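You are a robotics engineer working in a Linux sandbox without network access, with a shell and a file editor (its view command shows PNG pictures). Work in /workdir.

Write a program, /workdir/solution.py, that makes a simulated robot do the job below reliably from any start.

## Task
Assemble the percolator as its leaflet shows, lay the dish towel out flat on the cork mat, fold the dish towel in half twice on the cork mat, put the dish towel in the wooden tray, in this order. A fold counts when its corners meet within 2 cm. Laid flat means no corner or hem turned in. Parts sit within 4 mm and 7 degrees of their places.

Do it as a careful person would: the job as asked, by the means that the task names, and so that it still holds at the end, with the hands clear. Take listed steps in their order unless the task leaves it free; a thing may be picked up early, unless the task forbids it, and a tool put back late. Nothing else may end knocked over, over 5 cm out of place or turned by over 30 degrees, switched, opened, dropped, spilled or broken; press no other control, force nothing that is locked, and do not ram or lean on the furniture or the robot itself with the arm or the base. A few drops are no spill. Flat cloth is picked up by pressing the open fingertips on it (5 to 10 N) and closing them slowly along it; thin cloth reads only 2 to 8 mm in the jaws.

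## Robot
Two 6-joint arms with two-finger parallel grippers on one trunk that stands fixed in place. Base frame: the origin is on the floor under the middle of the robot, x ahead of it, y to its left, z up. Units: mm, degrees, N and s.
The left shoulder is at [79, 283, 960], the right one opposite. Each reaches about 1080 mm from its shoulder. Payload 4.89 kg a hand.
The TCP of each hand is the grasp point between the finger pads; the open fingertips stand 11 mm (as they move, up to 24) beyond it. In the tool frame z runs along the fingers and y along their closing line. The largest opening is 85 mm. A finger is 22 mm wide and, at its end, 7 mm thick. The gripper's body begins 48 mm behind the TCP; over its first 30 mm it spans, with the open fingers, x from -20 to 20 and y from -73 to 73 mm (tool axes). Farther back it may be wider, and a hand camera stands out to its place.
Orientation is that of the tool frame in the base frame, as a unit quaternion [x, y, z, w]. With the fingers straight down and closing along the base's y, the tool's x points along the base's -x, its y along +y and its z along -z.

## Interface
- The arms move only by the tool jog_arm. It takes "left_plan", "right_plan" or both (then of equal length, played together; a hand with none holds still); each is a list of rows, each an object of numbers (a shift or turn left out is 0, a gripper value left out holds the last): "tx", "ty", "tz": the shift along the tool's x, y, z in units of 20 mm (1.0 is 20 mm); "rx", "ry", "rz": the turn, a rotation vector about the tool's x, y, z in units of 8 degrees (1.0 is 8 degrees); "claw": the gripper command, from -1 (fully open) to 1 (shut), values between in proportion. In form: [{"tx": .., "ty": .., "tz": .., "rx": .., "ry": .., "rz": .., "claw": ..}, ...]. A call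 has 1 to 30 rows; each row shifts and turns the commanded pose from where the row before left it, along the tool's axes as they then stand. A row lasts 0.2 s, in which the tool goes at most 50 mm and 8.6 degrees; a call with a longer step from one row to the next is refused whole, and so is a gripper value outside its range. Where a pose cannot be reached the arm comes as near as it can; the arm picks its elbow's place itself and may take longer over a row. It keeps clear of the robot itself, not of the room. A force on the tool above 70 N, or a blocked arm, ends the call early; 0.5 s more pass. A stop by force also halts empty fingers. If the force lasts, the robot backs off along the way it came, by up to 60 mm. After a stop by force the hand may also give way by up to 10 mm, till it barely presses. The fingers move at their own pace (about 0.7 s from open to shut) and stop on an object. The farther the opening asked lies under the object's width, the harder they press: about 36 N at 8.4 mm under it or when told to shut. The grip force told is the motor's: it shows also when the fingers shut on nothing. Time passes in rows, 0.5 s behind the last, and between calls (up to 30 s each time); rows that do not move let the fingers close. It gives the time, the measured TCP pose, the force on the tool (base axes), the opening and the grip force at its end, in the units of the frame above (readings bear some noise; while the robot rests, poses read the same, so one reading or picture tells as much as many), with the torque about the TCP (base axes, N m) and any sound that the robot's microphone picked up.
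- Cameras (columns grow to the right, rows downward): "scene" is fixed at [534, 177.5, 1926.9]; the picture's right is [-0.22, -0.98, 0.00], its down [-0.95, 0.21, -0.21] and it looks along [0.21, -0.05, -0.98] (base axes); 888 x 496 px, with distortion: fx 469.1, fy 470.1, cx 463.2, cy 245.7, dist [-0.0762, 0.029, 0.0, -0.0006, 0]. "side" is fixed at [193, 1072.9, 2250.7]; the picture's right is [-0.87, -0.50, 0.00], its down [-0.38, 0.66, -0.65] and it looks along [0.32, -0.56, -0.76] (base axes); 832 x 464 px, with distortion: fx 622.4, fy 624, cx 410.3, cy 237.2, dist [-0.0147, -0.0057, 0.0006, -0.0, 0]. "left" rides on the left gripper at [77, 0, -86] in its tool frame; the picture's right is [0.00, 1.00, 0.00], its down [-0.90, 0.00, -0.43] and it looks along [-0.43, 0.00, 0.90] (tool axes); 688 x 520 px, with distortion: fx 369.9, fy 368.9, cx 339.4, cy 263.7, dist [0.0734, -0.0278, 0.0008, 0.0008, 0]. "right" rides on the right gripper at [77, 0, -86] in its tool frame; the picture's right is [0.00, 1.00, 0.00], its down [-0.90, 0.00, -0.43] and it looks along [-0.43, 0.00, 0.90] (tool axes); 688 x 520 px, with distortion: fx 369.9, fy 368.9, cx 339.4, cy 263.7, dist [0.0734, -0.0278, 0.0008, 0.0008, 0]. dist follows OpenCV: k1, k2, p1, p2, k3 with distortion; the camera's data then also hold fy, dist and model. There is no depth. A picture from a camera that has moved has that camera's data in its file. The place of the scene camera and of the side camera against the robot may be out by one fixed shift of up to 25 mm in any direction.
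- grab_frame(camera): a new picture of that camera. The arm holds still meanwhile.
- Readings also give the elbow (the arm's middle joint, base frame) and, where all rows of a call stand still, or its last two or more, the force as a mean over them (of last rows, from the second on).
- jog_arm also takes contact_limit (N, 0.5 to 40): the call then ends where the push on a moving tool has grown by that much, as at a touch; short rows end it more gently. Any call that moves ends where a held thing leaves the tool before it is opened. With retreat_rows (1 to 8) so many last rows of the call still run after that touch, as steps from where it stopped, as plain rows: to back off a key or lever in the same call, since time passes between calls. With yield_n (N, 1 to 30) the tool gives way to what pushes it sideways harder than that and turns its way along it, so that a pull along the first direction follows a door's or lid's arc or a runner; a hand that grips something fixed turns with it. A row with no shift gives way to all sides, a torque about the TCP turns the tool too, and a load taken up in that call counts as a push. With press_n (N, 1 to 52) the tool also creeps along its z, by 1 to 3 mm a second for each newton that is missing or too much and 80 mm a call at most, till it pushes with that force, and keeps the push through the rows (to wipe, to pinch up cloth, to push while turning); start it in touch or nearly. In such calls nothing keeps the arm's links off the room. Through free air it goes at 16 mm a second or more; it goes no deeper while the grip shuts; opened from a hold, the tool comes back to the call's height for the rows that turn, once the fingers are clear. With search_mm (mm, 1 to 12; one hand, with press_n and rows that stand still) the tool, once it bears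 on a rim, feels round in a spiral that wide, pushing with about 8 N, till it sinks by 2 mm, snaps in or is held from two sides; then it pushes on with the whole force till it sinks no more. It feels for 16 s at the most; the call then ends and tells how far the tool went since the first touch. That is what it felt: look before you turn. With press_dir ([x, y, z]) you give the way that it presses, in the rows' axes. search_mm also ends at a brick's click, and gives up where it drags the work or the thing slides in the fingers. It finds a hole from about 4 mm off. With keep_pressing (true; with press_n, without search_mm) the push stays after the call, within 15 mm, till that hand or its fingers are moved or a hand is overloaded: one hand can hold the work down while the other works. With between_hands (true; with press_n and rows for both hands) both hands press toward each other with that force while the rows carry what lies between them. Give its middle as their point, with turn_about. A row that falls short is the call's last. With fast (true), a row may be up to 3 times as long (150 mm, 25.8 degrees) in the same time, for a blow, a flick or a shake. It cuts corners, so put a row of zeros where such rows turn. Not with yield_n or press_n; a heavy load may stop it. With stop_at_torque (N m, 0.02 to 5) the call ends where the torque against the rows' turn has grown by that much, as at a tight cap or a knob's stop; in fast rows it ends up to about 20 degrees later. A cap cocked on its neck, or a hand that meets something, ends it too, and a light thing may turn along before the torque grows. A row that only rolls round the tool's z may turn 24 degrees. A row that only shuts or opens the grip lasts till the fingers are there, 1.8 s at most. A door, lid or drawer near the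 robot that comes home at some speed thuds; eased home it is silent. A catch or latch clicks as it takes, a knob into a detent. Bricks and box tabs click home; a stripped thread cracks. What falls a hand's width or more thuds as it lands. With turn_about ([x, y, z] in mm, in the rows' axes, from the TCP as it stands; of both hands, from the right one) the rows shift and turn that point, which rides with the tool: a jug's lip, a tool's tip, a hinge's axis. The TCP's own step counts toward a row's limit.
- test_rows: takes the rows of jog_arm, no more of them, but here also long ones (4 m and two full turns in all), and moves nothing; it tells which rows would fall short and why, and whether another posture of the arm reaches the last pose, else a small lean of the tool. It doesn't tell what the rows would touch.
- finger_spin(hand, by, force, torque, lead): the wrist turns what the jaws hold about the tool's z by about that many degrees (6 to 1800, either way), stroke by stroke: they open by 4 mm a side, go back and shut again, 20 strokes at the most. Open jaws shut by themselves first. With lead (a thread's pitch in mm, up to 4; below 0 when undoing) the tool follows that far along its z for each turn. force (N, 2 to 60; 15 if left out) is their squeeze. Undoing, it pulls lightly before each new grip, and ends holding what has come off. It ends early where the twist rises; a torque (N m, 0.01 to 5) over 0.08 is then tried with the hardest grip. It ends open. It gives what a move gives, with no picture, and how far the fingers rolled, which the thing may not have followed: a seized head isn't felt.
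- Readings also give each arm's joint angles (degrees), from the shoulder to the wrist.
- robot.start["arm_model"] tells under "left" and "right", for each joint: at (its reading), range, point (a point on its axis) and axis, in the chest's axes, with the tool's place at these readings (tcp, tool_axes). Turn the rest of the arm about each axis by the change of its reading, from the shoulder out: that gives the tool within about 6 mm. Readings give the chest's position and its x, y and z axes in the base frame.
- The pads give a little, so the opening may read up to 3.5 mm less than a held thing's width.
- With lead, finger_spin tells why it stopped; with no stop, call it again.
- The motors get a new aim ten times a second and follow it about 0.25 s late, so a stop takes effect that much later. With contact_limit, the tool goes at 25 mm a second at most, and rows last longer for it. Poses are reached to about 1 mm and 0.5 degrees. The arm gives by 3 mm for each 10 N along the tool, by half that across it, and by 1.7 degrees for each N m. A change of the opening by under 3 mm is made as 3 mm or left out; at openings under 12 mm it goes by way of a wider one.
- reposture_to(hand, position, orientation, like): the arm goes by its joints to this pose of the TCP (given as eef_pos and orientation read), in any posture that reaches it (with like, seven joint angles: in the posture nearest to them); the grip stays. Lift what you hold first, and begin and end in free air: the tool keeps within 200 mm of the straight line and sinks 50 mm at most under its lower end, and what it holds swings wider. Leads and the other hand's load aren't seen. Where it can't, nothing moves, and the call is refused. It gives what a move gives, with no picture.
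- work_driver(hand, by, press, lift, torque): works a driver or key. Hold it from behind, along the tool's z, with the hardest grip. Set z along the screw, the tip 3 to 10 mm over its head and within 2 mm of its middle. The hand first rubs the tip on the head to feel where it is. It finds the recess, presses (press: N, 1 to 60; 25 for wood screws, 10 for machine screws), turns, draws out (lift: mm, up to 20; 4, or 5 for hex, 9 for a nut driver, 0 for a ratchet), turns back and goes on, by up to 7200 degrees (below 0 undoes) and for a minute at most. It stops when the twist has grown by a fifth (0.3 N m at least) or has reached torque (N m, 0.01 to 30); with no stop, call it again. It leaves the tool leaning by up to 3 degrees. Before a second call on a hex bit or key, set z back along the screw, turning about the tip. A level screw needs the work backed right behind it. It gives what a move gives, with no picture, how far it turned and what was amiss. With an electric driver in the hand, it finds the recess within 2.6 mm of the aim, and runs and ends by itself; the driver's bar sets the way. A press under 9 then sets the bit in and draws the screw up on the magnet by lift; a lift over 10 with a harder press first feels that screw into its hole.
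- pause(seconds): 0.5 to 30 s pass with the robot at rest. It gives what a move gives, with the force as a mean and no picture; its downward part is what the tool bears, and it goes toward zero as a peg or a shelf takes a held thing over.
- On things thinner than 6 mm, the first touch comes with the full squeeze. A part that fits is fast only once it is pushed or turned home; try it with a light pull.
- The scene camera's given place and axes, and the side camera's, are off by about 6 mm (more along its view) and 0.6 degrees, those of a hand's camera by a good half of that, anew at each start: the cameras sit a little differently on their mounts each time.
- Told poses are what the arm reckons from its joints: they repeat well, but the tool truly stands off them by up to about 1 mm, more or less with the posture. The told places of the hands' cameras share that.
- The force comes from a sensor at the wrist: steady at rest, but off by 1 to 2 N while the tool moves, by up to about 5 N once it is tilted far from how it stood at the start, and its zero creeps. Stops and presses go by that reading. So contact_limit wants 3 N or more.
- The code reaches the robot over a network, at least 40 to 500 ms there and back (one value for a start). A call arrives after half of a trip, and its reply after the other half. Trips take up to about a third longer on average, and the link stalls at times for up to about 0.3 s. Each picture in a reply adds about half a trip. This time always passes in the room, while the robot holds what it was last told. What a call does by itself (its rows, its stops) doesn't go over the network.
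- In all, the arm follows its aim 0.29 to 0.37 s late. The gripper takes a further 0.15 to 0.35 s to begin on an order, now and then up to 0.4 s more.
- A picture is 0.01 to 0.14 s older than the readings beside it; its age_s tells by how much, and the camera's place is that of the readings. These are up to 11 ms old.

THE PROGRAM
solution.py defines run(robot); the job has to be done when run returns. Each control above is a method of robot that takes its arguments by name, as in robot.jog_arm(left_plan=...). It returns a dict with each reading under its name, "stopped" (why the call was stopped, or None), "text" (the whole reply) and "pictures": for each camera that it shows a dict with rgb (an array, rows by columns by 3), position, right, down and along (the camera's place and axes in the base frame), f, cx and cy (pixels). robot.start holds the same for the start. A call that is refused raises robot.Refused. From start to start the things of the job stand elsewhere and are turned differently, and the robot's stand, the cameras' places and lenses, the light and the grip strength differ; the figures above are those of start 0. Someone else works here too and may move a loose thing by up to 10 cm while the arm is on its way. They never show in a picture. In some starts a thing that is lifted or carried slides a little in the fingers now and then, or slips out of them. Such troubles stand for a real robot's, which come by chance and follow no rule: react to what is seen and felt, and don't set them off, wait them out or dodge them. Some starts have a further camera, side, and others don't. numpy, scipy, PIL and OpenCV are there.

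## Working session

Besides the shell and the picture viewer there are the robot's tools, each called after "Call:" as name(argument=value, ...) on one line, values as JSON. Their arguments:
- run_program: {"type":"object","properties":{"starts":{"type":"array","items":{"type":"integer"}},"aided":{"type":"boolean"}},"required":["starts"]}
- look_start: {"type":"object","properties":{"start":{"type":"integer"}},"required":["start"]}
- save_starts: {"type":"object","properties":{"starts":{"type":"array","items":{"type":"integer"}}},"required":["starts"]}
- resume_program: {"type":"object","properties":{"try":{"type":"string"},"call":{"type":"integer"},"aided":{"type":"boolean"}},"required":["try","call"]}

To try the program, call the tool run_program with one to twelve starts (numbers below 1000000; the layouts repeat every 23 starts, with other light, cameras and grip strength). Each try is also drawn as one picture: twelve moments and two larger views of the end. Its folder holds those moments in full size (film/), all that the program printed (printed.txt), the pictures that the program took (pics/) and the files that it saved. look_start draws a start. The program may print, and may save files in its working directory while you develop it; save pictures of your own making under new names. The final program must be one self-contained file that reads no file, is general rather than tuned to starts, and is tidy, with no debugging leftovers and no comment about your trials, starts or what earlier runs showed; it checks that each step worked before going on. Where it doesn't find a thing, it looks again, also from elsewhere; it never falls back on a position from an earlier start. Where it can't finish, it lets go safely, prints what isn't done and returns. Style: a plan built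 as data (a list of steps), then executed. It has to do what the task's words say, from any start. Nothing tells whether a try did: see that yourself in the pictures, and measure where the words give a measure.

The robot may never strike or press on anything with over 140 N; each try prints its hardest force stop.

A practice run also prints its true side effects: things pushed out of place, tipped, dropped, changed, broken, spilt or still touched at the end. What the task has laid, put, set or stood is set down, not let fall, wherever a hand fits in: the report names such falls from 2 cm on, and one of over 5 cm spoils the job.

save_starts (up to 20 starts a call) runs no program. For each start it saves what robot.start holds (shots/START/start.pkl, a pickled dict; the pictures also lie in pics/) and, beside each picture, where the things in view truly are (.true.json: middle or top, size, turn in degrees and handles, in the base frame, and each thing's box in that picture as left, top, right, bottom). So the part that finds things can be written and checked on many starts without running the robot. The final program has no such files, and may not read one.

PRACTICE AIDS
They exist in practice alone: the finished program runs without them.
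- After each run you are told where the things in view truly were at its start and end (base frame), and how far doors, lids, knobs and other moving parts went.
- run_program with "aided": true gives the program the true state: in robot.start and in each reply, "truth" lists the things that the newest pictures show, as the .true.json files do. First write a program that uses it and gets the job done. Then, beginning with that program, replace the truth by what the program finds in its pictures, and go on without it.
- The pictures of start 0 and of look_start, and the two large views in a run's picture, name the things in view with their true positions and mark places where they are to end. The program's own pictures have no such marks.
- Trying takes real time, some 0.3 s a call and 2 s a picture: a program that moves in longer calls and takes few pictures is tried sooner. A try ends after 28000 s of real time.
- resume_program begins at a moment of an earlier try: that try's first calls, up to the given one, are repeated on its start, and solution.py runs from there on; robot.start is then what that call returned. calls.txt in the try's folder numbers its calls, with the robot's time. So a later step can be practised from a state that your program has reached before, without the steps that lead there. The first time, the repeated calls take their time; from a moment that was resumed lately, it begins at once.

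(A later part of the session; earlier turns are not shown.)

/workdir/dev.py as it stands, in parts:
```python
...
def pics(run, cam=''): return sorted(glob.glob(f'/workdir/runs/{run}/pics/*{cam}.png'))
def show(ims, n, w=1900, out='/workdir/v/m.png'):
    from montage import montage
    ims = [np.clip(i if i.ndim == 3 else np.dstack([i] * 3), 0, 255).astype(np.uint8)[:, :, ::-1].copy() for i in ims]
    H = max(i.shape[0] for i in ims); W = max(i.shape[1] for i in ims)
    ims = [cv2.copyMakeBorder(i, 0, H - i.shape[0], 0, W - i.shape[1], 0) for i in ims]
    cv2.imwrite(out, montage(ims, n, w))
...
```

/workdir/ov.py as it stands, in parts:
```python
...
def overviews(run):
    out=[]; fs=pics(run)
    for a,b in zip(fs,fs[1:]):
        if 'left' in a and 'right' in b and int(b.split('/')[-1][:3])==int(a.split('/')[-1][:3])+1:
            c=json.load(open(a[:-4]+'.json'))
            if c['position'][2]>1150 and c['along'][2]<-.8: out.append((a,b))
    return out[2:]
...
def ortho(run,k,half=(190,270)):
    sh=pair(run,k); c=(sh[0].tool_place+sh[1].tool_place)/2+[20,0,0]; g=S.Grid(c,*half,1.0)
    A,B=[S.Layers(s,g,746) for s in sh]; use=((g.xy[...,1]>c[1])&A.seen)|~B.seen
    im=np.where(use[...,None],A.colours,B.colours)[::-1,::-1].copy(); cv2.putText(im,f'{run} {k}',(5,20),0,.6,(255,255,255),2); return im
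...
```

```bash
cd /workdir && cat p/40_table.py p/50_towel.py dev_run_towel.py
```

```text
# ---------------------------------------------------------------- the table

MAT_SIZE, MAT_THICKNESS = (400.0, 560.0), 4.0
TRAY_SIZE, TRAY_RIM, TRAY_FLOOR = (285.0, 225.0), 35.0, 6.0
REACH_MIDDLE = np.array([790.0, 0.0])
LOOK_HEIGHT = 1090.0


def facing(hand, yaw=0.0):
    """Fingers down and closing toward the bearing yaw, the camera on the hand's own side."""
    return down(yaw - 90 * SIDE[hand])


class Table:
    """The work top: its height and the cork mat, measured with the hand cameras."""

    def __init__(self, arms):
        self.arms = arms
        self.mat = self.mat_z = None

    def overview(self, middle, height=LOOK_HEIGHT):
        """Two pictures from above, one from each side of a middle."""
        self.arms.move({hand: (np.array([middle[0] - 20, middle[1] + 128 * side, height]), facing(hand))
                        for hand, side in SIDE.items()}, rest=2, opening=FULL_OPENING)
        return [self.arms.look(hand) for hand in SIDE]

    def find_mat(self, shots, middle):
        grid = Grid(middle, 330, 480, 2.0)
        view = mosaic(shots, grid, self.mat_z)
        score, middle, bearing = find_rectangle(view, grid, MAT_SIZE, view.brown, view.green)
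        note("mat", round(score, 2), middle, bearing, self.mat_z)
        if score < 0.3:
            raise Trouble("the cork mat is not in view")
        self.mat = Rectangle(middle, bearing, *MAT_SIZE)

    def survey(self, attempt):
        """Finds the mat, then calibrates both hand cameras and the mat's height on its grain."""
        middle = REACH_MIDDLE + (0, (0, 120, -120)[attempt % 3])
        shots = self.overview(middle - (40, 0)) + self.overview(middle + (40, 0))
        agreement, self.mat_z = max(cork_height(*shots[k::2], middle) for k in (0, 1))
        note("cork", self.mat_z, agreement)
        if agreement < 0.3:
            raise Trouble("no cork is in view")
        self.find_mat(shots, middle)
        for yaw, tilt, distance in ((-55, 0, 270), (0, 22, 270), (0, -15, 330), (55, 0, 270)):
            self.arms.move({hand: viewpoint(at(self.mat.middle + (-60, 190 * side), self.mat_z),
                                            ahead(yaw * side, tilt), distance) for hand, side in SIDE.items()}, rest=2)
            shots += [self.arms.look(hand) for hand in SIDE]
        self.mat_z = calibrate(shots, self.arms.mounts, self.mat.middle, self.mat_z)
        self.find_mat(shots, self.mat.middle)

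    def find_tray(self):
        """The tray beside the mat, seen from straight above it."""
        rim = self.mat_z - MAT_THICKNESS + TRAY_RIM
        middle = self.mat.middle - (20, (MAT_SIZE[1] + TRAY_SIZE[1]) / 2 + 30)
        for shift in ((0, 0), (-60, -80), (60, -80), (0, 0)):
            target = at(middle + shift, rim)
            self.arms.move({"right": viewpoint(target + (25, 0, 0), ahead(0, 18), 380)}, rest=2, opening=FULL_OPENING)
            grid = Grid(target, 260, 260, 2.0)
            view = Layers(self.arms.look("right"), grid, rim)
            wood = view.seen & ~view.green & (view.yellow > -0.3) & (self.mat.beyond(grid.xy) > 8)
            score, found, bearing = find_rectangle(view, grid, TRAY_SIZE, wood, view.seen & ~wood)
            note("tray", round(score, 2), found, bearing)
            if score > 0.5 and gap(found, target) < 50:
                return Rectangle(found, bearing, *TRAY_SIZE)
            if score > 0.3:
                middle = found - shift
        raise Trouble("the wooden tray was not found")


# ---------------------------------------------------------------- handling the towel

HANG_HEIGHT = 1500.0
EMPTY_GRIP, JAMMED_GRIP = 0.8, 8.0
CORNER_PINCH, CREASE_PINCH = 36.0, 42.0


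def laying_way(end, way, hanging, drag):
    """Fingertip places that brush the hanging cloth onto the surface and draw it out toward 'end'."""
    stations = ((hanging + drag + 25, hanging + 25), (hanging + drag - 5, hanging - 8),
                (hanging - 15, hanging - 28), (30, 26), (0, 0))
    return [end - back * way + height * UP for back, height in stations]


class Towel:
    """Spreading, folding and stowing the towel."""

    def __init__(self, arms, table):
        self.arms, self.table = arms, table
        self.last_lay = 0

    @property
    def middle(self):
        """Where the towel is spread: on the mat, toward the side away from the percolator."""
        return self.table.mat.middle + (-28, -45)

    def view(self, middle=None):
        middle = self.middle if middle is None else middle
        for height in (LOOK_HEIGHT, LOOK_HEIGHT + 130):
            try:
                seen = LyingTowel(self.table.overview(middle, height), middle, self.table.mat_z + 2)
            except Trouble:
                if height > LOOK_HEIGHT:
                    raise
                continue
            if seen.whole:
                break
            middle = np.array([middle[0], seen.middle[1]])
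        shape = seen.rectangle()
        note_towel(self.arms, "view")
        note("  seen", shape.middle, "b%.0f %.0fx%.0f flaw %.0f area %.2f" % (shape.bearing, shape.length, shape.width, seen.flaw(shape), seen.area / 126000), seen.whole)
        return seen

    def holds(self, hands):
        return all(EMPTY_GRIP < self.arms.opening(hand) < 14 for hand in hands)

    def pinch(self, grips, opening, layers=1, side_by_side=False, force=8, apart=0):
        """Pinches up a ridge of cloth with each hand at its (place, bearing of the camera).

        A hand that cannot reach upright leans about its closing line, so that both fingertips bear.
        Hands that work side by side lean alike.
        """
        tips_z = self.table.mat_z + 2 + 1.5 * layers

        def pose(hand, angle):
            place, camera = grips[hand]
            return by_fingertips(at(place, tips_z), lean(down(camera + 180), 180 + wrap(camera - 180, 180), angle))

        def least_lean(hand):
            angles = sorted(range(-24, 25, 2), key=abs)
            return next((a for a in angles if arm_plane(hand, *pose(hand, a))[1] <= LONGEST_STRETCH - 2), 0)

        leans = {hand: least_lean(hand) for hand in grips}
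        if side_by_side:
            far = max(grips, key=lambda hand: grips[hand][0][0])
            leans = {hand: max(leans.values()) + (0 if hand == far else apart) for hand in grips}
        poses = {hand: pose(hand, leans[hand]) for hand in grips}
        self.arms.move({hand: [(place + 130 * UP, frame), (place + 25 * UP, frame)]
                        for hand, (place, frame) in poses.items()}, opening=opening)
        self.arms.move(poses, pace=15)
        self.arms.pinch(grips, force)
        note_towel(self.arms, "pinched")
        if not self.holds(grips):
            raise Trouble("the fingers shut without cloth")

    def let_go(self):
        """Lowers whatever cloth the hands hold onto the mat, opens them and lifts them clear."""
        for hand in SIDE:
            if self.holds([hand]) and self.arms.place(hand)[2] > self.table.mat_z + 60:
                self.lower(hand)
        self.arms.grip(SIDE, 45)
        self.arms.move({hand: self.arms.shifted(hand, max(0, self.table.mat_z + 170 - self.arms.place(hand)[2]) * UP)
                        for hand in SIDE})

    def lower(self, hand):
        other, side = OTHER[hand], SIDE[hand]
        height = max(self.arms.place(hand)[2], self.table.mat_z + 200)
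        aside = at(self.middle + (-60, -side * 330), self.table.mat_z + 330)
        if self.holds([other]):
            aside = at(self.middle + (0, -side * 130), self.table.mat_z + 45)
        self.arms.move({hand: [(at(self.middle + (60, side * 100), height), lean(facing(hand), 180, 30)),
                               (at(self.middle + (0, side * 100), self.table.mat_z + 45), facing(hand))],
                        other: [(at(aside, height), lean(facing(other), 180, 30)), (aside, facing(other))]})

    # -- from a heap to two flaps

    def hang_pose(self, hand):
        place = at([self.middle[0], np.clip(self.table.mat.middle[1], -50, 40)], HANG_HEIGHT)
        return place, self.held(hand, 60, 25)

    @staticmethod
    def held(hand, tilt, inward=0):
        """The frame in which a hand holds hanging cloth: fingers tipped forward and turned inward."""
        yaw = -SIDE[hand] * inward
        return lean(facing(hand, yaw), yaw + 180, tilt)

    @staticmethod
    def level_view(hand, point, inward, distance):
        frame = ahead(-SIDE[hand] * inward, 65)
        return point - distance * heading(-SIDE[hand] * inward) - frame @ CAMERA_PLACE, frame

    def hang_up(self, hand, first):
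        """Raises the held towel, by way of the pose 'first', while the other hand turns to watch it."""
        place, frame = self.hang_pose(hand)
        watcher = OTHER[hand]
        self.arms.move({hand: [first, (place, frame)],
                        watcher: [self.arms.shifted(watcher, 0), self.level_view(watcher, at(place, 1080), 35, 400)]},
                       ramp=6, rest=4)
        if not self.holds([hand]):
            raise Trouble("the towel slipped out of the fingers")

    def lowest_corner(self, hand):
        """Where the hanging towel's lowest corner is, from level views of it."""
        guess, rays = at(self.arms.place(OTHER[hand]), 1080), []
        for inward, distance in ((35, 400), (55, 300), (15, 300), (45, 260), (25, 260)):
            self.arms.move({hand: self.level_view(hand, guess, inward, distance)}, rest=2, opening=FULL_OPENING)
            ray = hanging_tip(self.arms.look(hand), guess)
            if ray is None:
                continue
            rays.append(ray)
            if len(rays) < 3:
                guess[2] = ray[0][2] + ray[1][2] * gap(guess, ray[0]) / np.hypot(*ray[1][:2])
                guess[2] = np.clip(guess[2], HANG_HEIGHT - 560, HANG_HEIGHT - 200)
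                continue
            point, miss = min((meeting_point(some) for some in combinations(rays, 3)), key=lambda found: found[1])
            note("  tip", point, "miss %.1f" % miss, len(rays))
            if miss < 6 and gap(point, guess) < 160:
                return point
        raise Trouble("the hanging towel's lowest corner was not found")

    def take_lowest_corner(self, hand):
        """Grips that corner; gives the distance between the hands."""
        frame = ahead(-35 * SIDE[hand], 85)
        for _ in range(3):
            place = self.lowest_corner(hand) + 16 * UP - 6 * frame[:, 2]
            note_towel(self.arms, "hanging")
            self.arms.move({hand: [(place - 110 * frame[:, 2], frame), (place, frame)]}, ramp=2, rest=1)
            self.arms.grip([hand], 0)
            if self.holds([hand]):
                return float(np.linalg.norm(self.arms.place("left") - self.arms.place("right")))
            self.arms.move({hand: self.arms.shifted(hand, -120 * frame[:, 2])}, opening=FULL_OPENING, rest=3)
        raise Trouble("the hanging corner could not be gripped")

    def hand_over(self, taker, span):
        """The taker becomes the upper hand; the other lets go below it."""
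        giver, side = OTHER[taker], SIDE[taker]
        line, span = at(self.hang_pose(taker)[0], 1190), min(0.8 * span, 330)
        across = np.array([0.0, side, 0.0])
        self.arms.move({taker: [(line + span / 2 * across, self.held(taker, 70, 30)),
                                (line + 20 * across, self.held(taker, 60, 25))],
                        giver: [(line - span / 2 * across, self.held(giver, 60, 30)),
                                (line + 20 * across - 0.7 * span * (across + UP), self.held(giver, 50, 30))]})
        self.arms.grip([giver], FULL_OPENING)
        self.hang_up(taker, self.arms.shifted(taker, 60 * UP))

    def open_out(self, seen):
        """Gets hold of two opposite corners and lays the towel down between them, in two flaps."""
        self.last_lay = 0
        reach = np.linalg.norm(seen.outline - seen.middle, axis=1) - 0.3 * (seen.outline[:, 0] - seen.middle[0])
        edge = seen.outline[np.argmax(reach)]
        near = seen.grid.xy[seen.mask & (np.linalg.norm(seen.grid.xy - edge, axis=2) < 70)].mean(axis=0)
        inward = unit(near - edge)
        place = edge + 35 * inward
        upper = "left" if place[1] > 60 else "right"
        yaw = wrap(angle_of(inward), 180)
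        aside = at(self.middle + (-150, -SIDE[upper] * 380), self.table.mat_z + 300)
        self.arms.move({OTHER[upper]: (aside, ahead(SIDE[upper] * 30, 40)),
                        upper: (at(place, self.table.mat_z + 150), down(yaw))}, opening=65)
        self.arms.move({upper: (at(place, self.table.mat_z + 60), down(yaw))})
        self.arms.move({upper: (at(place, self.table.mat_z + 10), down(yaw))}, contact=4)
        self.arms.pinch([upper])
        if not self.holds([upper]):
            raise Trouble("the fingers shut without cloth")
        self.hang_up(upper, self.arms.shifted(upper, 130 * UP))
        for turn_over in range(4):
            span = self.take_lowest_corner(OTHER[upper])
            note("  span", round(span))
            if turn_over > 0 and span > TOWEL_LENGTH:
                break
            upper = OTHER[upper]
            self.hand_over(upper, span)
        else:
            raise Trouble("no two opposite corners were caught")
        line, mat = self.hang_pose(upper)[0], self.table.mat.middle

        def way(hand, side):
            y = max(mat[1] - 20, -90) + side * span / 2
            between = [line[0] + 30, line[1] + side * 170, 1250 if hand == upper else 1100]
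            stations = ((90, 306, 50), (140, 256, 50), (-160, 31, 35))
            return [(np.array(between), self.held(hand, 68, 15))] + [
                (np.array([mat[0] + x, y, self.table.mat_z + z]), self.held(hand, tilt)) for x, z, tilt in stations]

        self.arms.move({hand: way(hand, side) for hand, side in SIDE.items()}, pace=38, ramp=3)
        note_towel(self.arms, "diagonal")
        self.arms.grip(SIDE, 35)
        self.arms.move({hand: [self.arms.shifted(hand, np.array([-20, 20 * side, 25])),
                               self.arms.shifted(hand, np.array([-20, 20 * side, 130]))] for hand, side in SIDE.items()})

    # -- from a long hem to flat

    @staticmethod
    def corner_grip(seen, hem, tip, other_tip, slant):
        """Where to pinch one end of a hem, and the way from the outer finger to the inner one."""
        along = unit(other_tip.place - tip.place)
        way = np.cos(np.radians(slant)) * along - np.sin(np.radians(slant)) * hem.outward
        outer = tip.place + (9 + slant / 9) * along - 14 * hem.outward
        for _ in range(12):
            if seen.depth_at([outer])[0] < 7:
                outer = outer + 1.5 * heading(tip.inward)[:2]
        return outer + CORNER_PINCH / 2 * way, way

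    def lay_by_hem(self, seen, hem):
        """Lifts the towel by both ends of a long hem and draws it out over the mat."""
        slant, release = RND.choice([(0, 'press'), (0, 'press'), (0, 'air'), (45, 'press')])
        tips = dict(zip(SIDE, sorted(hem.tips, key=lambda tip: -tip.place[1])))
        grips = {hand: self.corner_grip(seen, hem, tips[hand], tips[OTHER[hand]], slant) for hand in SIDE}
        note("  hem", [(t.place, round(t.angle)) for t in tips.values()], "merit %.2f" % hem.merit, slant, release)
        span = gap(grips["left"][0], grips["right"][0]) - CORNER_PINCH * np.cos(np.radians(slant)) + 4
        self.last_lay = 1 if hem.outward[0] > 0 else -1
        way = self.last_lay * heading(0)
        swing = wrap(angle_of(way) - angle_of(hem.outward))
        cameras = {hand: 180 + wrap(angle_of(grips[hand][1]) + swing - 90, 180) for hand in SIDE}
        self.pinch({hand: (grips[hand][0], cameras[hand] - swing) for hand in SIDE}, CORNER_PINCH)
        height = 5 if release == 'press' else 14
        end = at(self.middle, self.table.mat_z + height) + (TOWEL_WIDTH / 2 - 14 - slant / 3) * way
        stations = laying_way(end, way, TOWEL_WIDTH - 20 - height - slant / 2, 40)
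        ways = {hand: [by_fingertips(station + (0, side * span / 2, 0), down(cameras[hand] + 180)) for station in stations]
                for hand, side in SIDE.items()}
        lifts = {hand: self.arms.shifted(hand, 90 * UP - 25 * at(hem.outward, 0)) for hand in SIDE}
        self.arms.move({hand: [lifts[hand], (ways[hand][0][0] + 25 * UP, ways[hand][0][1])] for hand in SIDE},
                       pace=38, ramp=3, rest=2)
        note_towel(self.arms, "hung")
        self.arms.move(ways, pace=35, ramp=2)
        note_towel(self.arms, "laid"); self.arms.look("right")
        self.arms.smooth_open({hand: -heading(angle_of(grips[hand][1]) + swing) for hand in SIDE}, CORNER_PINCH + 8,
                              4 if release == 'press' else 0)
        self.arms.move({hand: self.arms.shifted(hand, 90 * UP) for hand in SIDE})

    def lies_as(self, seen, length, width, slack):
        shape = seen.rectangle()
        return max(abs(shape.length - length), abs(shape.width - width), seen.flaw(shape) - 3) <= slack

    def spread(self, attempt):
        passes = 0
        for _ in range(7):
            seen = self.view()
            if self.lies_as(seen, TOWEL_LENGTH, TOWEL_WIDTH, 8):
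                return
            hems = seen.hems()
            note("  hems", [(round(h.merit, 2), round(angle_of(h.outward))) for h in hems[:4]])
            hems = [hem for hem in hems if hem.merit > 0.3 and seen.area > 0.45 * TOWEL_LENGTH * TOWEL_WIDTH]
            if hems and passes < 4:
                passes += 1
                self.lay_by_hem(seen, max(hems, key=lambda hem: hem.merit - 0.2 * self.last_lay * hem.outward[0]))
            else:
                passes = 0
                self.open_out(seen)
        raise Trouble("the towel would not lie flat")

    # -- folding

    def fold(self, shape, crease, inset, landing, new_crease, layers, CREASE_PINCH=42, force=8):
        """Lifts the towel along its middle line, so that it hangs in half, and lays it down.

        crease and new_crease are the bearings from the right hand to the left, before and after.
        """
        span, half = shape.width - 2 * inset, shape.length / 2
        across, way = heading(crease), heading(new_crease + 90)
        middle = at(shape.middle, self.table.mat_z)

        cameras = {hand: 90 - 90 * side for hand, side in SIDE.items()}
        if span > 200:
            cameras = dict.fromkeys(SIDE, 180 if across[0] > 0 else 0)

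        def pair(point, bearing, tilt, reach=span + 1):
            return {hand: by_fingertips(point + side * reach / 2 * heading(bearing),
                                        lean(down(bearing + cameras[hand] + 180), angle_of(way), tilt))
                    for hand, side in SIDE.items()}

        def through(pairs):
            return {hand: [poses[hand] for poses in pairs] for hand in SIDE}

        self.arms.move(through([pair(middle + (-30, 0, 200), (crease + 90) / 2, 0, span + 70),
                                pair(middle + (-30, 0, 160), crease, 0, span + 20)]), opening=CREASE_PINCH)
        self.pinch({hand: (shape.middle + side * span / 2 * across[:2], crease + cameras[hand])
                    for hand, side in SIDE.items()}, CREASE_PINCH, layers, side_by_side=True, force=force)
        if layers > 1: [self.arms.look(h) for h in SIDE]
        hanging = half - CREASE_PINCH / 2
        end = at(landing, self.table.mat_z + 8) + (half / 2 - CREASE_PINCH / 2) * way
        stations = laying_way(end, way, hanging - 8, 30)
        top = stations[0][2] - middle[2] + 8
        raised = middle + (-45, 0, top)
        carry = [pair(raised + part * (stations[0] + 8 * UP - raised), crease + part * (new_crease - crease), 25 * part)
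                 for part in np.linspace(0, 1, 5)]
        self.arms.move(through([pair(middle + (-25, 0, 0.55 * top), crease, 0)] + carry), pace=30, ramp=3, rest=2)
        note_towel(self.arms, "hung")
        if layers > 1: [self.arms.look(h) for h in SIDE]
        self.arms.move(through([pair(station, new_crease, tilt) for station, tilt in zip(stations, (25, 25, 28, 35, 40))]),
                       pace=30, ramp=2)
        note_towel(self.arms, "laid")
        self.arms.move({hand: self.arms.shifted(hand, 5 * UP) for hand in SIDE}, opening=24, rest=2)
        self.arms.move({hand: [self.arms.shifted(hand, 25 * way + 10 * UP), self.arms.shifted(hand, 40 * way + 90 * UP)]
                        for hand in SIDE})

    @property
    def landing(self):
        mat = self.table.mat.middle
        return np.array([mat[0] - 15, np.clip(0, mat[1] - 90, mat[1] + 20)])

    def fold_once(self, attempt):
        shape = self.view().rectangle()
        left_is_far = shape.middle[1] > 0
        crease = wrap(shape.bearing + 90, 180) + (0 if left_is_far else 180)
        self.fold(shape, crease, 25, self.landing, 60 if left_is_far else 120, 1)

    def fold_again(self, attempt):
        shape = self.view(self.landing).rectangle()
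        w, f = RND.choice([(52, 8), (60, 8), (52, 14), (60, 14), (68, 11)]); note("  variant", w, f)
        self.fold(shape, (shape.bearing + 90) % 180, 22, self.landing - (25, 0), 90, 2, w, f)

    # -- into the tray

    def stow(self, attempt):
        shape = self.view(self.landing).rectangle()
        self.arms.move({"left": (at(self.middle + (-170, 400), self.table.mat_z + 300), facing("left"))})
        tray = self.table.find_tray()
        opening, outside = RND.choice([(50, 8), (64, 8), (40, 6)]); note("  variant", opening, outside)
        edge = shape.bearing % 180 + 90
        outward = heading(edge)
        place = shape.middle + (shape.width / 2 + outside - opening / 2) * outward[:2]
        frame = down(edge - 90)
        self.arms.move({"right": (at(place, self.table.mat_z + 200), frame)}, opening=opening)
        self.pinch({"right": (place, edge + 90)}, opening, 4)
        self.arms.look("right")
        hanging = shape.width + outside - opening
        way = heading(tray.bearing + 90)
        turned = down(tray.bearing)
        floor = self.table.mat_z - MAT_THICKNESS + TRAY_FLOOR
        end = at(tray.middle, floor + 9) + (shape.width / 2 - (opening - outside) + 5) * way
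        start = end - (hanging + 5) * way
        here = at(place, self.table.mat_z)
        self.arms.move({"right": [by_fingertips(here - 0.3 * hanging * outward + 0.7 * hanging * UP, frame),
                                  by_fingertips(here - 0.8 * hanging * outward + (hanging + 85) * UP, frame),
                                  by_fingertips(at(start, floor + hanging + 85), turned)]}, pace=28, ramp=4, rest=2)
        note_towel(self.arms, "over tray"); self.arms.look("right")
        stations = (at(start, floor + hanging + 20), at(start + 25 * way, floor + hanging - 8), end - 22 * way + 18 * UP, end)
        self.arms.move({"right": [by_fingertips(point, lean(turned, angle_of(way), tilt))
                                  for point, tilt in zip(stations, (15, 20, 30, 35))]}, pace=20, ramp=2)
        note_towel(self.arms, "laid")
        self.arms.move({"right": self.arms.shifted("right", 5 * UP)}, opening=26, rest=2)
        self.arms.move({"right": [self.arms.shifted("right", 22 * way + 20 * UP), self.arms.shifted("right", 40 * way + 90 * UP)]})
        self.arms.move({"right": viewpoint(at(tray.middle + (25, 0), floor), ahead(0, 18), 380)}, rest=2, opening=FULL_OPENING)
        self.arms.look("right")
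        note_towel(self.arms, "stowed")


def run(robot):
    import traceback, random
    arms = Arms(robot); table = Table(arms); towel = Towel(arms, table)
    table.survey(0)
    def attempt(f, n, *a):
        for k in range(n):
            if _t.time() - note_state.t0 > 1700: return False
            note('STEP', f.__name__, k, *a)
            try:
                f(k, *a); return True
            except Trouble as e:
                note('TROUBLE', e)
                try: towel.let_go()
                except Trouble as e: note('TROUBLE2', e)
        return False
    try:
        if attempt(towel.spread, 3) and attempt(towel.fold_once, 2) and attempt(towel.fold_again, 3): attempt(towel.stow, 2)
    except Exception:
        note('EXC', traceback.format_exc())
```

```bash
cd /workdir && cat sumlog.py ov.py mp.py dev.py mock.py | head -170; ls runs/017_start2 runs/017_start2/pics | head -80
```

```text
import sys,glob,re
for d in sorted(glob.glob(f'runs/{sys.argv[1]}*'),key=lambda s:int(s.split('start')[1])):
    out=[]; last=''
    try: lines=open(d+'/log.txt').read().split('\n')
    except Exception: print(d,'no log'); continue
    for l in lines:
        if l.startswith(' . '): last=l; continue
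        w=l.split()
        if l.startswith('STEP'): out.append('\n  '+w[1][:10]+w[2]+':')
        elif l.startswith(('TROUBLE','EXC')): out.append('!'+l[8:70]+'!')
        elif l.startswith('  span'): out.append('s'+w[1])
        elif l.startswith('  hem '): out.append('H('+l.split('merit ')[1]+')')
        elif l.startswith('  variant'): out.append('V('+','.join(w[1:])+')')
        elif l.startswith('TOWEL') and 'no truth' not in l:
            if w[1]=='view': out.append(f'{w[-4]}/{int(float(w[-3]))}'+(f'/d{w[-1]}' if int(w[-1])<200 else ''))
            elif w[1]=='pinched': out.append('w'+'|'.join(re.findall(r' w([\d.]+)',last)))
            elif int(w[-1])<200 and w[1]!='hanging': out.append(f'{w[1]}:d{w[-1]}')
    print(d.split('/')[1],re.findall(r'r\d+ t\d+',last),' '.join(out))
from dev import *
import re
def overviews(run):
    out=[]; fs=pics(run)
    for a,b in zip(fs,fs[1:]):
        if 'left' in a and 'right' in b and int(b.split('/')[-1][:3])==int(a.split('/')[-1][:3])+1:
            c=json.load(open(a[:-4]+'.json'))
            if c['position'][2]>1150 and c['along'][2]<-.8: out.append((a,b))
    return out[2:]
def mounts(run):
    L=[l for l in open(f'runs/{run}/log.txt') if l.startswith('calibrate')][-1]
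    v=np.array(re.search(r'\[(.*?)\]',L).group(1).split(),float); return v[:6],v[6:12]
def pair(run,k):
    a,b=overviews(run)[k]; m=mounts(run); return [shot(a,85,m[0]),shot(b,85,m[1])]
def ortho(run,k,half=(190,270)):
    sh=pair(run,k); c=(sh[0].tool_place+sh[1].tool_place)/2+[20,0,0]; g=S.Grid(c,*half,1.0)
    A,B=[S.Layers(s,g,746) for s in sh]; use=((g.xy[...,1]>c[1])&A.seen)|~B.seen
    im=np.where(use[...,None],A.colours,B.colours)[::-1,::-1].copy(); cv2.putText(im,f'{run} {k}',(5,20),0,.6,(255,255,255),2); return im
if __name__=='__main__':
    n=int(sys.argv[1]); ims=[]
    for spec in sys.argv[2:]:
        r,ks=spec.split(':'); r=r.replace('_','_start')
        ims+=[ortho(r,int(k)) for k in ks.split(',')]
    show(ims,n,min(1900,540*n))
import cv2,glob,sys
from montage import montage
def m(run,names,n=4,w=1900,out='v/m.png'):
    ims=[]
    fs=sorted(glob.glob(f'runs/{run}/pics/*.png'))
    for k in names:
        f=fs[k]; i=cv2.imread(f)
        if 'left' in f or 'right' in f: i=i[::-1,::-1].copy()
        else: i=cv2.resize(i,(688,520))
        cv2.putText(i,f.split('/')[-1],(5,25),0,0.9,(0,255,255),2); ims.append(i)
    cv2.imwrite(out,montage(ims,n,w))
if __name__=='__main__':
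    m(sys.argv[1],[int(a) for a in sys.argv[4:]],int(sys.argv[2]),int(sys.argv[3]))
import json, glob, cv2, numpy as np, importlib, sys
def build(parts=None):
    src = ''.join(open(f).read() for f in sorted(glob.glob('/workdir/p/*.py')))
    ns = {'__name__': 'sol'}; import types; m = types.ModuleType('sol'); sys.modules['sol'] = m
    open('/tmp/sol_dev.py', 'w').write(src); exec(compile(src, '/tmp/sol_dev.py', 'exec'), m.__dict__); return m
S = build()
def shot(path, opening=85, mount=None):
    path = path.replace('.png', ''); c = json.load(open(path + '.json')); c['rgb'] = cv2.imread(path + '.png')[:, :, ::-1]
    return S.Shot(c, path.split('_')[-1], opening, np.zeros(6) if mount is None else mount)
def pics(run, cam=''): return sorted(glob.glob(f'/workdir/runs/{run}/pics/*{cam}.png'))
def show(ims, n, w=1900, out='/workdir/v/m.png'):
    from montage import montage
    ims = [np.clip(i if i.ndim == 3 else np.dstack([i] * 3), 0, 255).astype(np.uint8)[:, :, ::-1].copy() for i in ims]
    H = max(i.shape[0] for i in ims); W = max(i.shape[1] for i in ims)
    ims = [cv2.copyMakeBorder(i, 0, H - i.shape[0], 0, W - i.shape[1], 0) for i in ims]
    cv2.imwrite(out, montage(ims, n, w))
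def truth(n):
    T = {}
    for f in glob.glob(f'/workdir/shots/{n}/pics/*.true.json'):
        d = json.load(open(f)); d = d if isinstance(d, list) else d['things']
        for t in d: T[t['name']] = t
    return T
np.set_printoptions(precision=2, suppress=True, linewidth=200)
from dev import *
from scipy.spatial.transform import Rotation as Rot
class Fake:
    class Refused(Exception): pass
    def __init__(s):
        s.p={'left':np.array([580.,356,1070]),'right':np.array([549.,-114,1072])}; s.R={h:S.down() for h in s.p}; s.w={h:85. for h in s.p}; s.t=0; s.worst={}; s.start=s.state(); s.held=3.
    def state(s):
        d={'stopped':None,'time_s':s.t}
        for h in s.p: d[h+'_eef_pos']=s.p[h].tolist(); d[h+'_orientation']=Rot.from_matrix(s.R[h]).as_quat().tolist(); d[h+'_width']=s.w[h]; d[h+'_ft_force']=[0,0,0]
        return d
    def jog_arm(s,left_plan=None,right_plan=None,**k):
        n=len(left_plan or right_plan); assert n<=30
        for i in range(n):
            for h,pl in (('left',left_plan),('right',right_plan)):
                if not pl: continue
                r=pl[i]; t=20*np.array([r.get(a,0) for a in('tx','ty','tz')]); q=8*np.array([r.get(a,0) for a in('rx','ry','rz')])
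                assert np.linalg.norm(t)<=50 and np.linalg.norm(q)<=8.6,(t,q)
                s.p[h]=s.p[h]+s.R[h]@t; s.R[h]=s.R[h]@Rot.from_rotvec(q,degrees=True).as_matrix()
                if 'claw' in r: s.w[h]=max((1-r['claw'])*42.5,s.held)
                b,st=S.arm_plane(h,s.p[h],s.R[h]); ax=S.heading(b+90); d5=S.unit(np.cross(s.R[h][:,2],ax))
                roll=np.degrees(np.arctan2(np.cross(d5,-s.R[h][:,0])@-s.R[h][:,2],d5@-s.R[h][:,0]))
                for nm,v in (('roll',abs(roll)),('stretch',st),('-stretch',-st),('-sing',-np.linalg.norm(np.cross(s.R[h][:,2],ax)))): s.worst[h[0]+nm]=round(max(s.worst.get(h[0]+nm,-1e9),v),2)
            s.worst['-gap']=round(max(s.worst.get('-gap',-1e9),-np.linalg.norm(s.p['left']-s.p['right'])))
        s.t+=n*.2+.5; return s.state()
    def report(s,tag): print(tag,'t%.0f'%s.t,{k:float(v) for k,v in s.worst.items()}); s.worst={}
S.note_state=lambda a:None; S.note_towel=lambda a,t:None
if __name__=='__main__':
  def pair(run,a,b): return [shot(f'runs/{run}/pics/{a:03d}_left'),shot(f'runs/{run}/pics/{b:03d}_right')]
  flat=S.LyingTowel(pair('011_start3',107,108),[780,30],746); print(flat.rectangle(),flat.flaw(flat.rectangle()),[round(h.merit,2) for h in flat.hems()])
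  part=S.LyingTowel(pair('007_start19',60,61),[780,30],746); print([(round(h.merit,2),h.outward) for h in part.hems()])
  S.note=lambda *a:None
  for my in (-110,90):
    r=Fake(); A=S.Arms(r); A.look=lambda h:None; T=S.Table(A); T.mat=S.Rectangle(np.array([810.,my]),0,400,560); T.mat_z=744; W=S.Towel(A,T)
    ov=lambda m=None: T.overview(W.middle if m is None else m)
    ov(); r.report('overview')
    def low(hand):
        g=S.at(A.place(S.OTHER[hand]),1020)
        for i,d in ((35,400),(55,300),(15,300)): A.move({hand:W.level_view(hand,g,i,d)},opening=85)
        return g
    W.lowest_corner=low
    W.open_out(part); r.report('open_out'); ov()
    for hem in flat.hems()[:2]+part.hems()[:1]: W.lay_by_hem(flat,hem); ov(); r.report('hem')
    class V:
        def __init__(s,*a): s.r=S.Rectangle(*a)
        def rectangle(s): return s.r
    W.view=lambda m=None:(ov(m),V(W.middle,90,420,300))[1]; W.fold_once(0); r.report('fold1')
    W.view=lambda m=None:(ov(m),V(W.landing,60 if my>50 else -60,300,210))[1]; W.fold_again(0); r.report('fold2')
    T.find_tray=lambda:S.Rectangle(np.array([790.,my-423]),0,285,225)
    W.view=lambda m=None:(ov(m),V(W.landing-(25,0),90,210,150))[1]
    W.stow(0); r.report('stow')
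    W.let_go()
runs/017_start2:
calls.txt
film
film.png
log.txt
pics
printed.txt
solution.py

runs/017_start2/pics:
000_left.json
000_left.png
000_right.json
000_right.png
000_scene.json
000_scene.png
000_side.json
000_side.png
002_left.json
002_left.png
003_right.json
003_right.png
006_left.json
006_left.png
007_right.json
007_right.png
010_left.json
010_left.png
011_right.json
011_right.png
013_left.json
013_left.png
014_right.json
014_right.png
017_left.json
017_left.png
018_right.json
018_right.png
020_left.json
020_left.png
021_right.json
021_right.png
024_left.json
024_left.png
025_right.json
025_right.png
035_right.json
035_right.png
037_right.json
037_right.png
040_right.json
040_right.png
050_left.json
050_left.png
052_left.json
052_left.png
055_left.json
055_left.png
065_left.json
065_left.png
066_right.json
066_right.png
075_right.json
075_right.png
080_left.json
080_left.png
081_right.json
081_right.png
089_right.json
089_right.png
093_left.json
093_left.png
094_right.json
094_right.png
097_left.json
097_left.png
098_right.json
098_right.png
111_left.json
111_left.png
```

```bash
cd /workdir && python3 sumlog.py 017 | cut -c1-220 | head -150
```

```text
017_start2 ['r779 t256'] 
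  spread0: 0.19/803 s384 s459 0.58/764 H(0.89 0 press) w4.8|6.0 0.95/757 H(0.98 0 press) w6.4|2.3 0.98/755 
  fold_once0: 0.98/755 w2.9|2.3 
  fold_again0: 0.51/757 V(68,11) w4.4|4.4 hung:d45 laid:d44 
  stow0: 0.27/767/d44 V(64,8) w84.8|2.3 over:d87 laid:d49 stowed:d53
017_start4 ['r1287 t421'] 
  spread0: 0.21/819 s309 s474 0.62/763 H(0.97 45 press) w4.0|5.2 !a move was stopped (stopped in row 5 (right hand): the held th! 
  spread1: 0.54/788 s432 s462 0.6/767 H(0.53 0 air) w6.7|6.7 0.92/770 H(0.92 0 press) w6.3|6.7 0.97/759 H(0.98 0 air) w2.7|7.1 0.96/757 
  fold_once0: 0.96/757 w3.6|4.4 
  fold_again0: 0.52/758 V(68,11) w4.8|4.8 hung:d59 laid:d33 
  stow0: 0.25/772/d33 V(40,6) w85.3|3.1 over:d46 laid:d62 stowed:d72
017_start5 ['r717 t266'] 
  spread0: 0.17/823 s374 s463 0.6/759 H(0.88 0 press) w2.4|0.0 !the fingers shut without cloth! 
  spread1: 0.6/759 H(0.89 0 press) w2.4|0.0 !the fingers shut without cloth! 
  spread2: 0.59/759 H(0.83 0 press) w4.4|2.0 0.96/755 H(0.95 0 press) w7.5|8.2 0.95/761 H(0.99 0 air) w6.8|7.1 0.96/762 H(0.90 0 air) w4.1|0.0 !the fingers shut without cloth!
017_start7 ['r1829 t518'] 
  spread0: 0.19/817 s349 s453 0.35/781 s425 s480 0.47/773 H(0.72 0 press) w0.0|2.5 !the fingers shut without cloth! 
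  spread1: 0.47/777 H(0.49 0 press) w0.0|3.1 !the fingers shut without cloth! 
  spread2: 0.49/776 H(0.77 0 press) w4.3|3.7 0.67/770 H(0.49 0 press) w5.3|3.7 0.69/769 H(0.57 0 air) w3.7|3.1 0.72/764 H(0.63 0 press) w4.3|2.8 0.73/764 s438 s448 0.61/767 H(0.96 0 press) w5.6|2.5 0.96/757 H(0.97 45 pre
017_start9 ['r2125 t587'] 
  spread0: 0.19/823 s379 s460 0.61/763 H(0.91 0 press) w4.8|5.2 0.95/760 H(0.96 0 press) w2.3|2.3 0.97/757 H(0.99 0 air) w4.8|5.6 0.92/764 H(0.85 0 press) w2.3|2.3 0.97/757 s437 s455 0.6/764 H(0.73 0 press) w1.6|4.8 !the
  spread1: 0.33/774 s348 s450 0.61/765 H(0.48 45 press) w2.0|4.4 0.94/763 H(0.98 0 air) w2.3|4.8 0.96/757 H(0.71 0 press) w5.2|4.4 0.96/761 H(0.99 0 press) w2.0|5.2 0.95/759 !the hanging corner could not be gripped!
017_start10 ['r672 t202'] 
  spread0: 0.18/803 s418 s460 0.6/760 H(0.81 0 air) w0.0|3.2 !the fingers shut without cloth! 
  spread1: 0.6/759 H(0.83 0 air) w0.0|3.2 !the fingers shut without cloth! 
  spread2: 0.6/760 H(0.83 0 air) w7.6|2.4 0.75/772 H(0.70 0 press) w6.5|0.0 !the fingers shut without cloth!
017_start11 ['r703 t241'] 
  spread0: 0.2/804 s418 s452 0.58/763 H(0.88 45 press) w2.9|0.0 !the fingers shut without cloth! 
  spread1: 0.58/766 H(0.91 45 press) w1.9|1.6 0.98/757 H(0.99 45 press) w0.0|2.9 !the fingers shut without cloth! 
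  spread2: 0.96/756 H(0.96 0 air) w4.5|3.8 0.97/756 H(0.96 0 press) w2.6|2.9 0.97/755 H(1.00 45 press) w2.6|0.0 !the fingers shut without cloth!
017_start12 ['r1565 t430'] 
  spread0: 0.18/821 s354 s457 0.47/772 H(0.49 0 air) w2.3|2.3 0.7/773 H(0.41 0 press) w3.5|3.1 0.7/775 H(0.32 0 press) w2.0|2.3 0.75/775 H(0.49 0 press) w1.6|2.3 0.91/772 s424 s458 0.62/776 H(0.93 0 press) w2.3|2.3 !the 
  spread1: 0.97/756 
  fold_once0: 0.97/756 w3.5|2.0 
  fold_again0: 0.51/760 V(52,14) w3.9|4.3 hung:d25 laid:d42 
  stow0: 0.26/771/d43 V(50,8) w85.0|4.3 over:d34 laid:d44 stowed:d44
017_start13 ['r2233 t619'] 
  spread0: 0.21/814 s404 s467 0.63/759 H(0.88 0 air) w6.5|2.5 0.96/757 H(0.99 45 press) w0.0|2.8 !the fingers shut without cloth! 
  spread1: 0.96/760 H(0.92 45 press) w1.9|1.2 0.95/762 H(0.99 0 press) w4.3|4.3 0.97/759 H(0.90 0 air) w4.3|1.6 0.81/779 H(0.83 45 press) w0.9|1.9 !a move was stopped (stopped in row 10 (left hand): the held th! 
  spread2: 0.55/794 s420 s449 0.56/767 H(0.33 0 press) w4.3|4.7 0.95/769 H(0.76 0 air) w4.0|4.7 0.92/772 H(0.97 0 air) w2.5|2.5 0.96/758 H(0.79 0 press) w2.5|2.5 0.96/765 s436 s463 0.57/764 s453 s467 !the towel would not
017_start14 ['r820 t261'] 
  spread0: 0.17/821 s370 s466 0.59/773 H(0.64 0 press) w4.5|2.5 0.88/772 H(0.67 0 press) w2.8|3.2 0.89/768 H(0.57 0 press) w4.5|2.8 0.89/769 H(0.53 45 press) w0.0|3.2 !the fingers shut without cloth! 
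  spread1: 0.9/767 H(0.47 45 press) w0.0|4.0 !the fingers shut without cloth! 
  spread2: 0.9/768 H(0.68 0 press) w0.0|3.2 !the fingers shut without cloth!
```

```bash
cd /workdir && python3 ov.py 3 017_2:1,2,3 017_9:2,3,4 017_11:3,4,5
```

```text
(no output)
```

View /workdir/v/m.png

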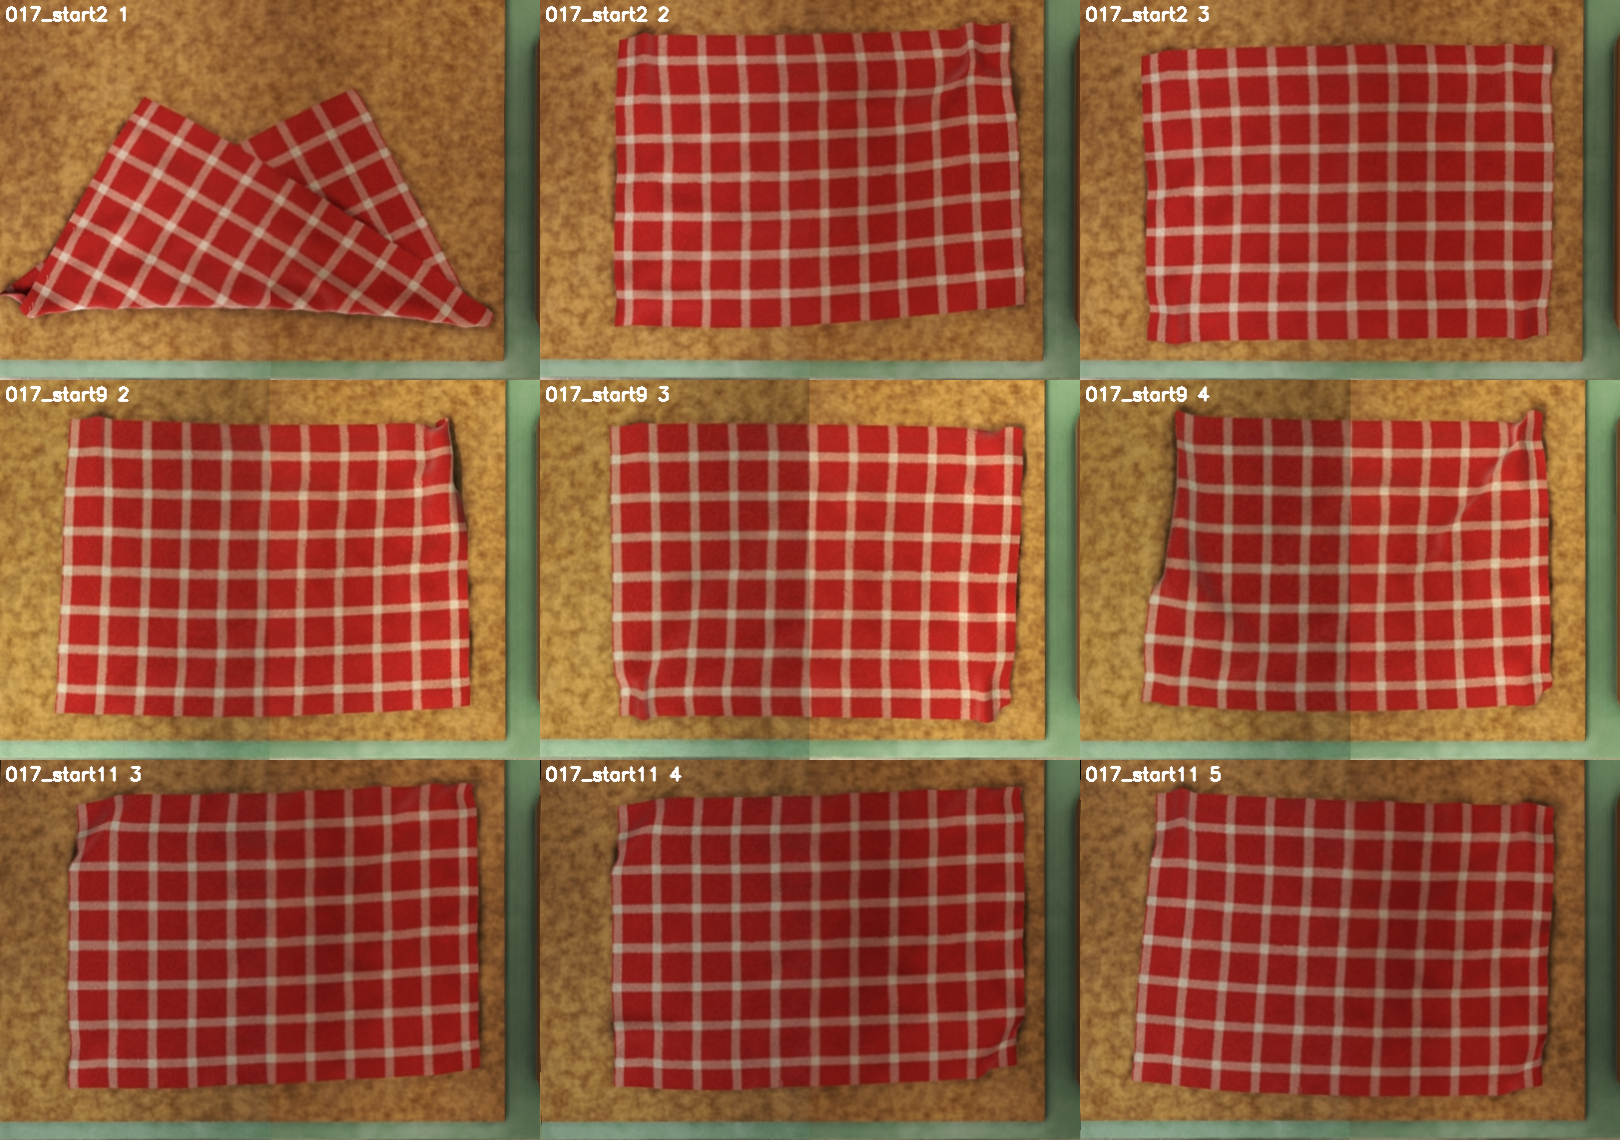

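```bash
cd /workdir && python3 - <<'E'
from ov import *
ims=[]
for r in ('017_start2','017_start4','017_start12'):
    for k in (-2,-1): ims.append(ortho(r,k,(170,200)))
    fs=pics(r); 
    a,b=overviews(r)[-2]; i=fs.index(b)
    for f in fs[i+1:i+5]:
        im=cv2.imread(f)[::-1,::-1,::-1]; ims.append(cv2.resize(im,(451,341)))
show(ims,6,2000)
E
for s in 2 4 12; do grep -A40 "STEP fold_again" runs/017_start$s/log.txt | grep -E "TOWEL|seen" | head -7| cut -c1-170; echo; done
```

```text
TOWEL view [[818,185,747],[963,-67,746],[963,-77,746],[819,180,745]] 0.51 757.0 spread 299
  seen [803.6   3.3] b-60 298x208 flaw 7 area 0.49 True
TOWEL pinched [[833,159,748],[947,-46,746],[948,-66,749],[834,156,745]] 0.42 775.0 spread 253
TOWEL hung [[882,102,764],[903,97,771],[917,80,745],[893,98,764]] 0.07 910.0 spread 45
TOWEL laid [[844,105,745],[849,101,751],[881,81,746],[851,101,749]] 0.26 772.0 spread 44
TOWEL view [[843,105,745],[848,101,751],[880,81,746],[850,101,749]] 0.27 767.0 spread 44
  seen [783.6  -1.3] b88 208x162 flaw 16 area 0.27 True

TOWEL view [[811,184,745],[962,-69,745],[965,-74,750],[823,174,745]] 0.52 758.0 spread 301
  seen [803.8   5. ] b-60 301x209 flaw 9 area 0.50 True
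TOWEL pinched [[816,167,745],[950,-45,745],[951,-49,751],[830,152,746]] 0.42 775.0 spread 255
TOWEL hung [[863,76,745],[901,97,767],[908,102,772],[886,91,771]] 0.07 912.0 spread 59
TOWEL laid [[829,78,745],[849,95,752],[847,100,761],[825,86,753]] 0.24 772.0 spread 33
TOWEL view [[829,78,745],[849,95,752],[847,100,761],[825,86,753]] 0.25 772.0 spread 33
  seen [777.  -2.] b90 206x153 flaw 15 area 0.25 True

TOWEL view [[818,182,745],[938,-82,756],[961,-75,745],[820,183,749]] 0.51 760.0 spread 294
  seen [802.8   6. ] b-60 296x209 flaw 9 area 0.49 True
TOWEL pinched [[830,164,745],[928,-67,755],[951,-59,745],[835,161,750]] 0.43 768.0 spread 254
TOWEL hung [[893,109,758],[900,97,758],[903,111,764],[882,107,773]] 0.08 906.0 spread 25
TOWEL laid [[851,110,747],[855,85,750],[854,111,754],[826,115,745]] 0.25 773.0 spread 42
TOWEL view [[851,110,748],[856,84,751],[855,110,753],[827,115,745]] 0.26 771.0 spread 43
  seen [781.8   9.6] b-87 202x158 flaw 5 area 0.25 True
```

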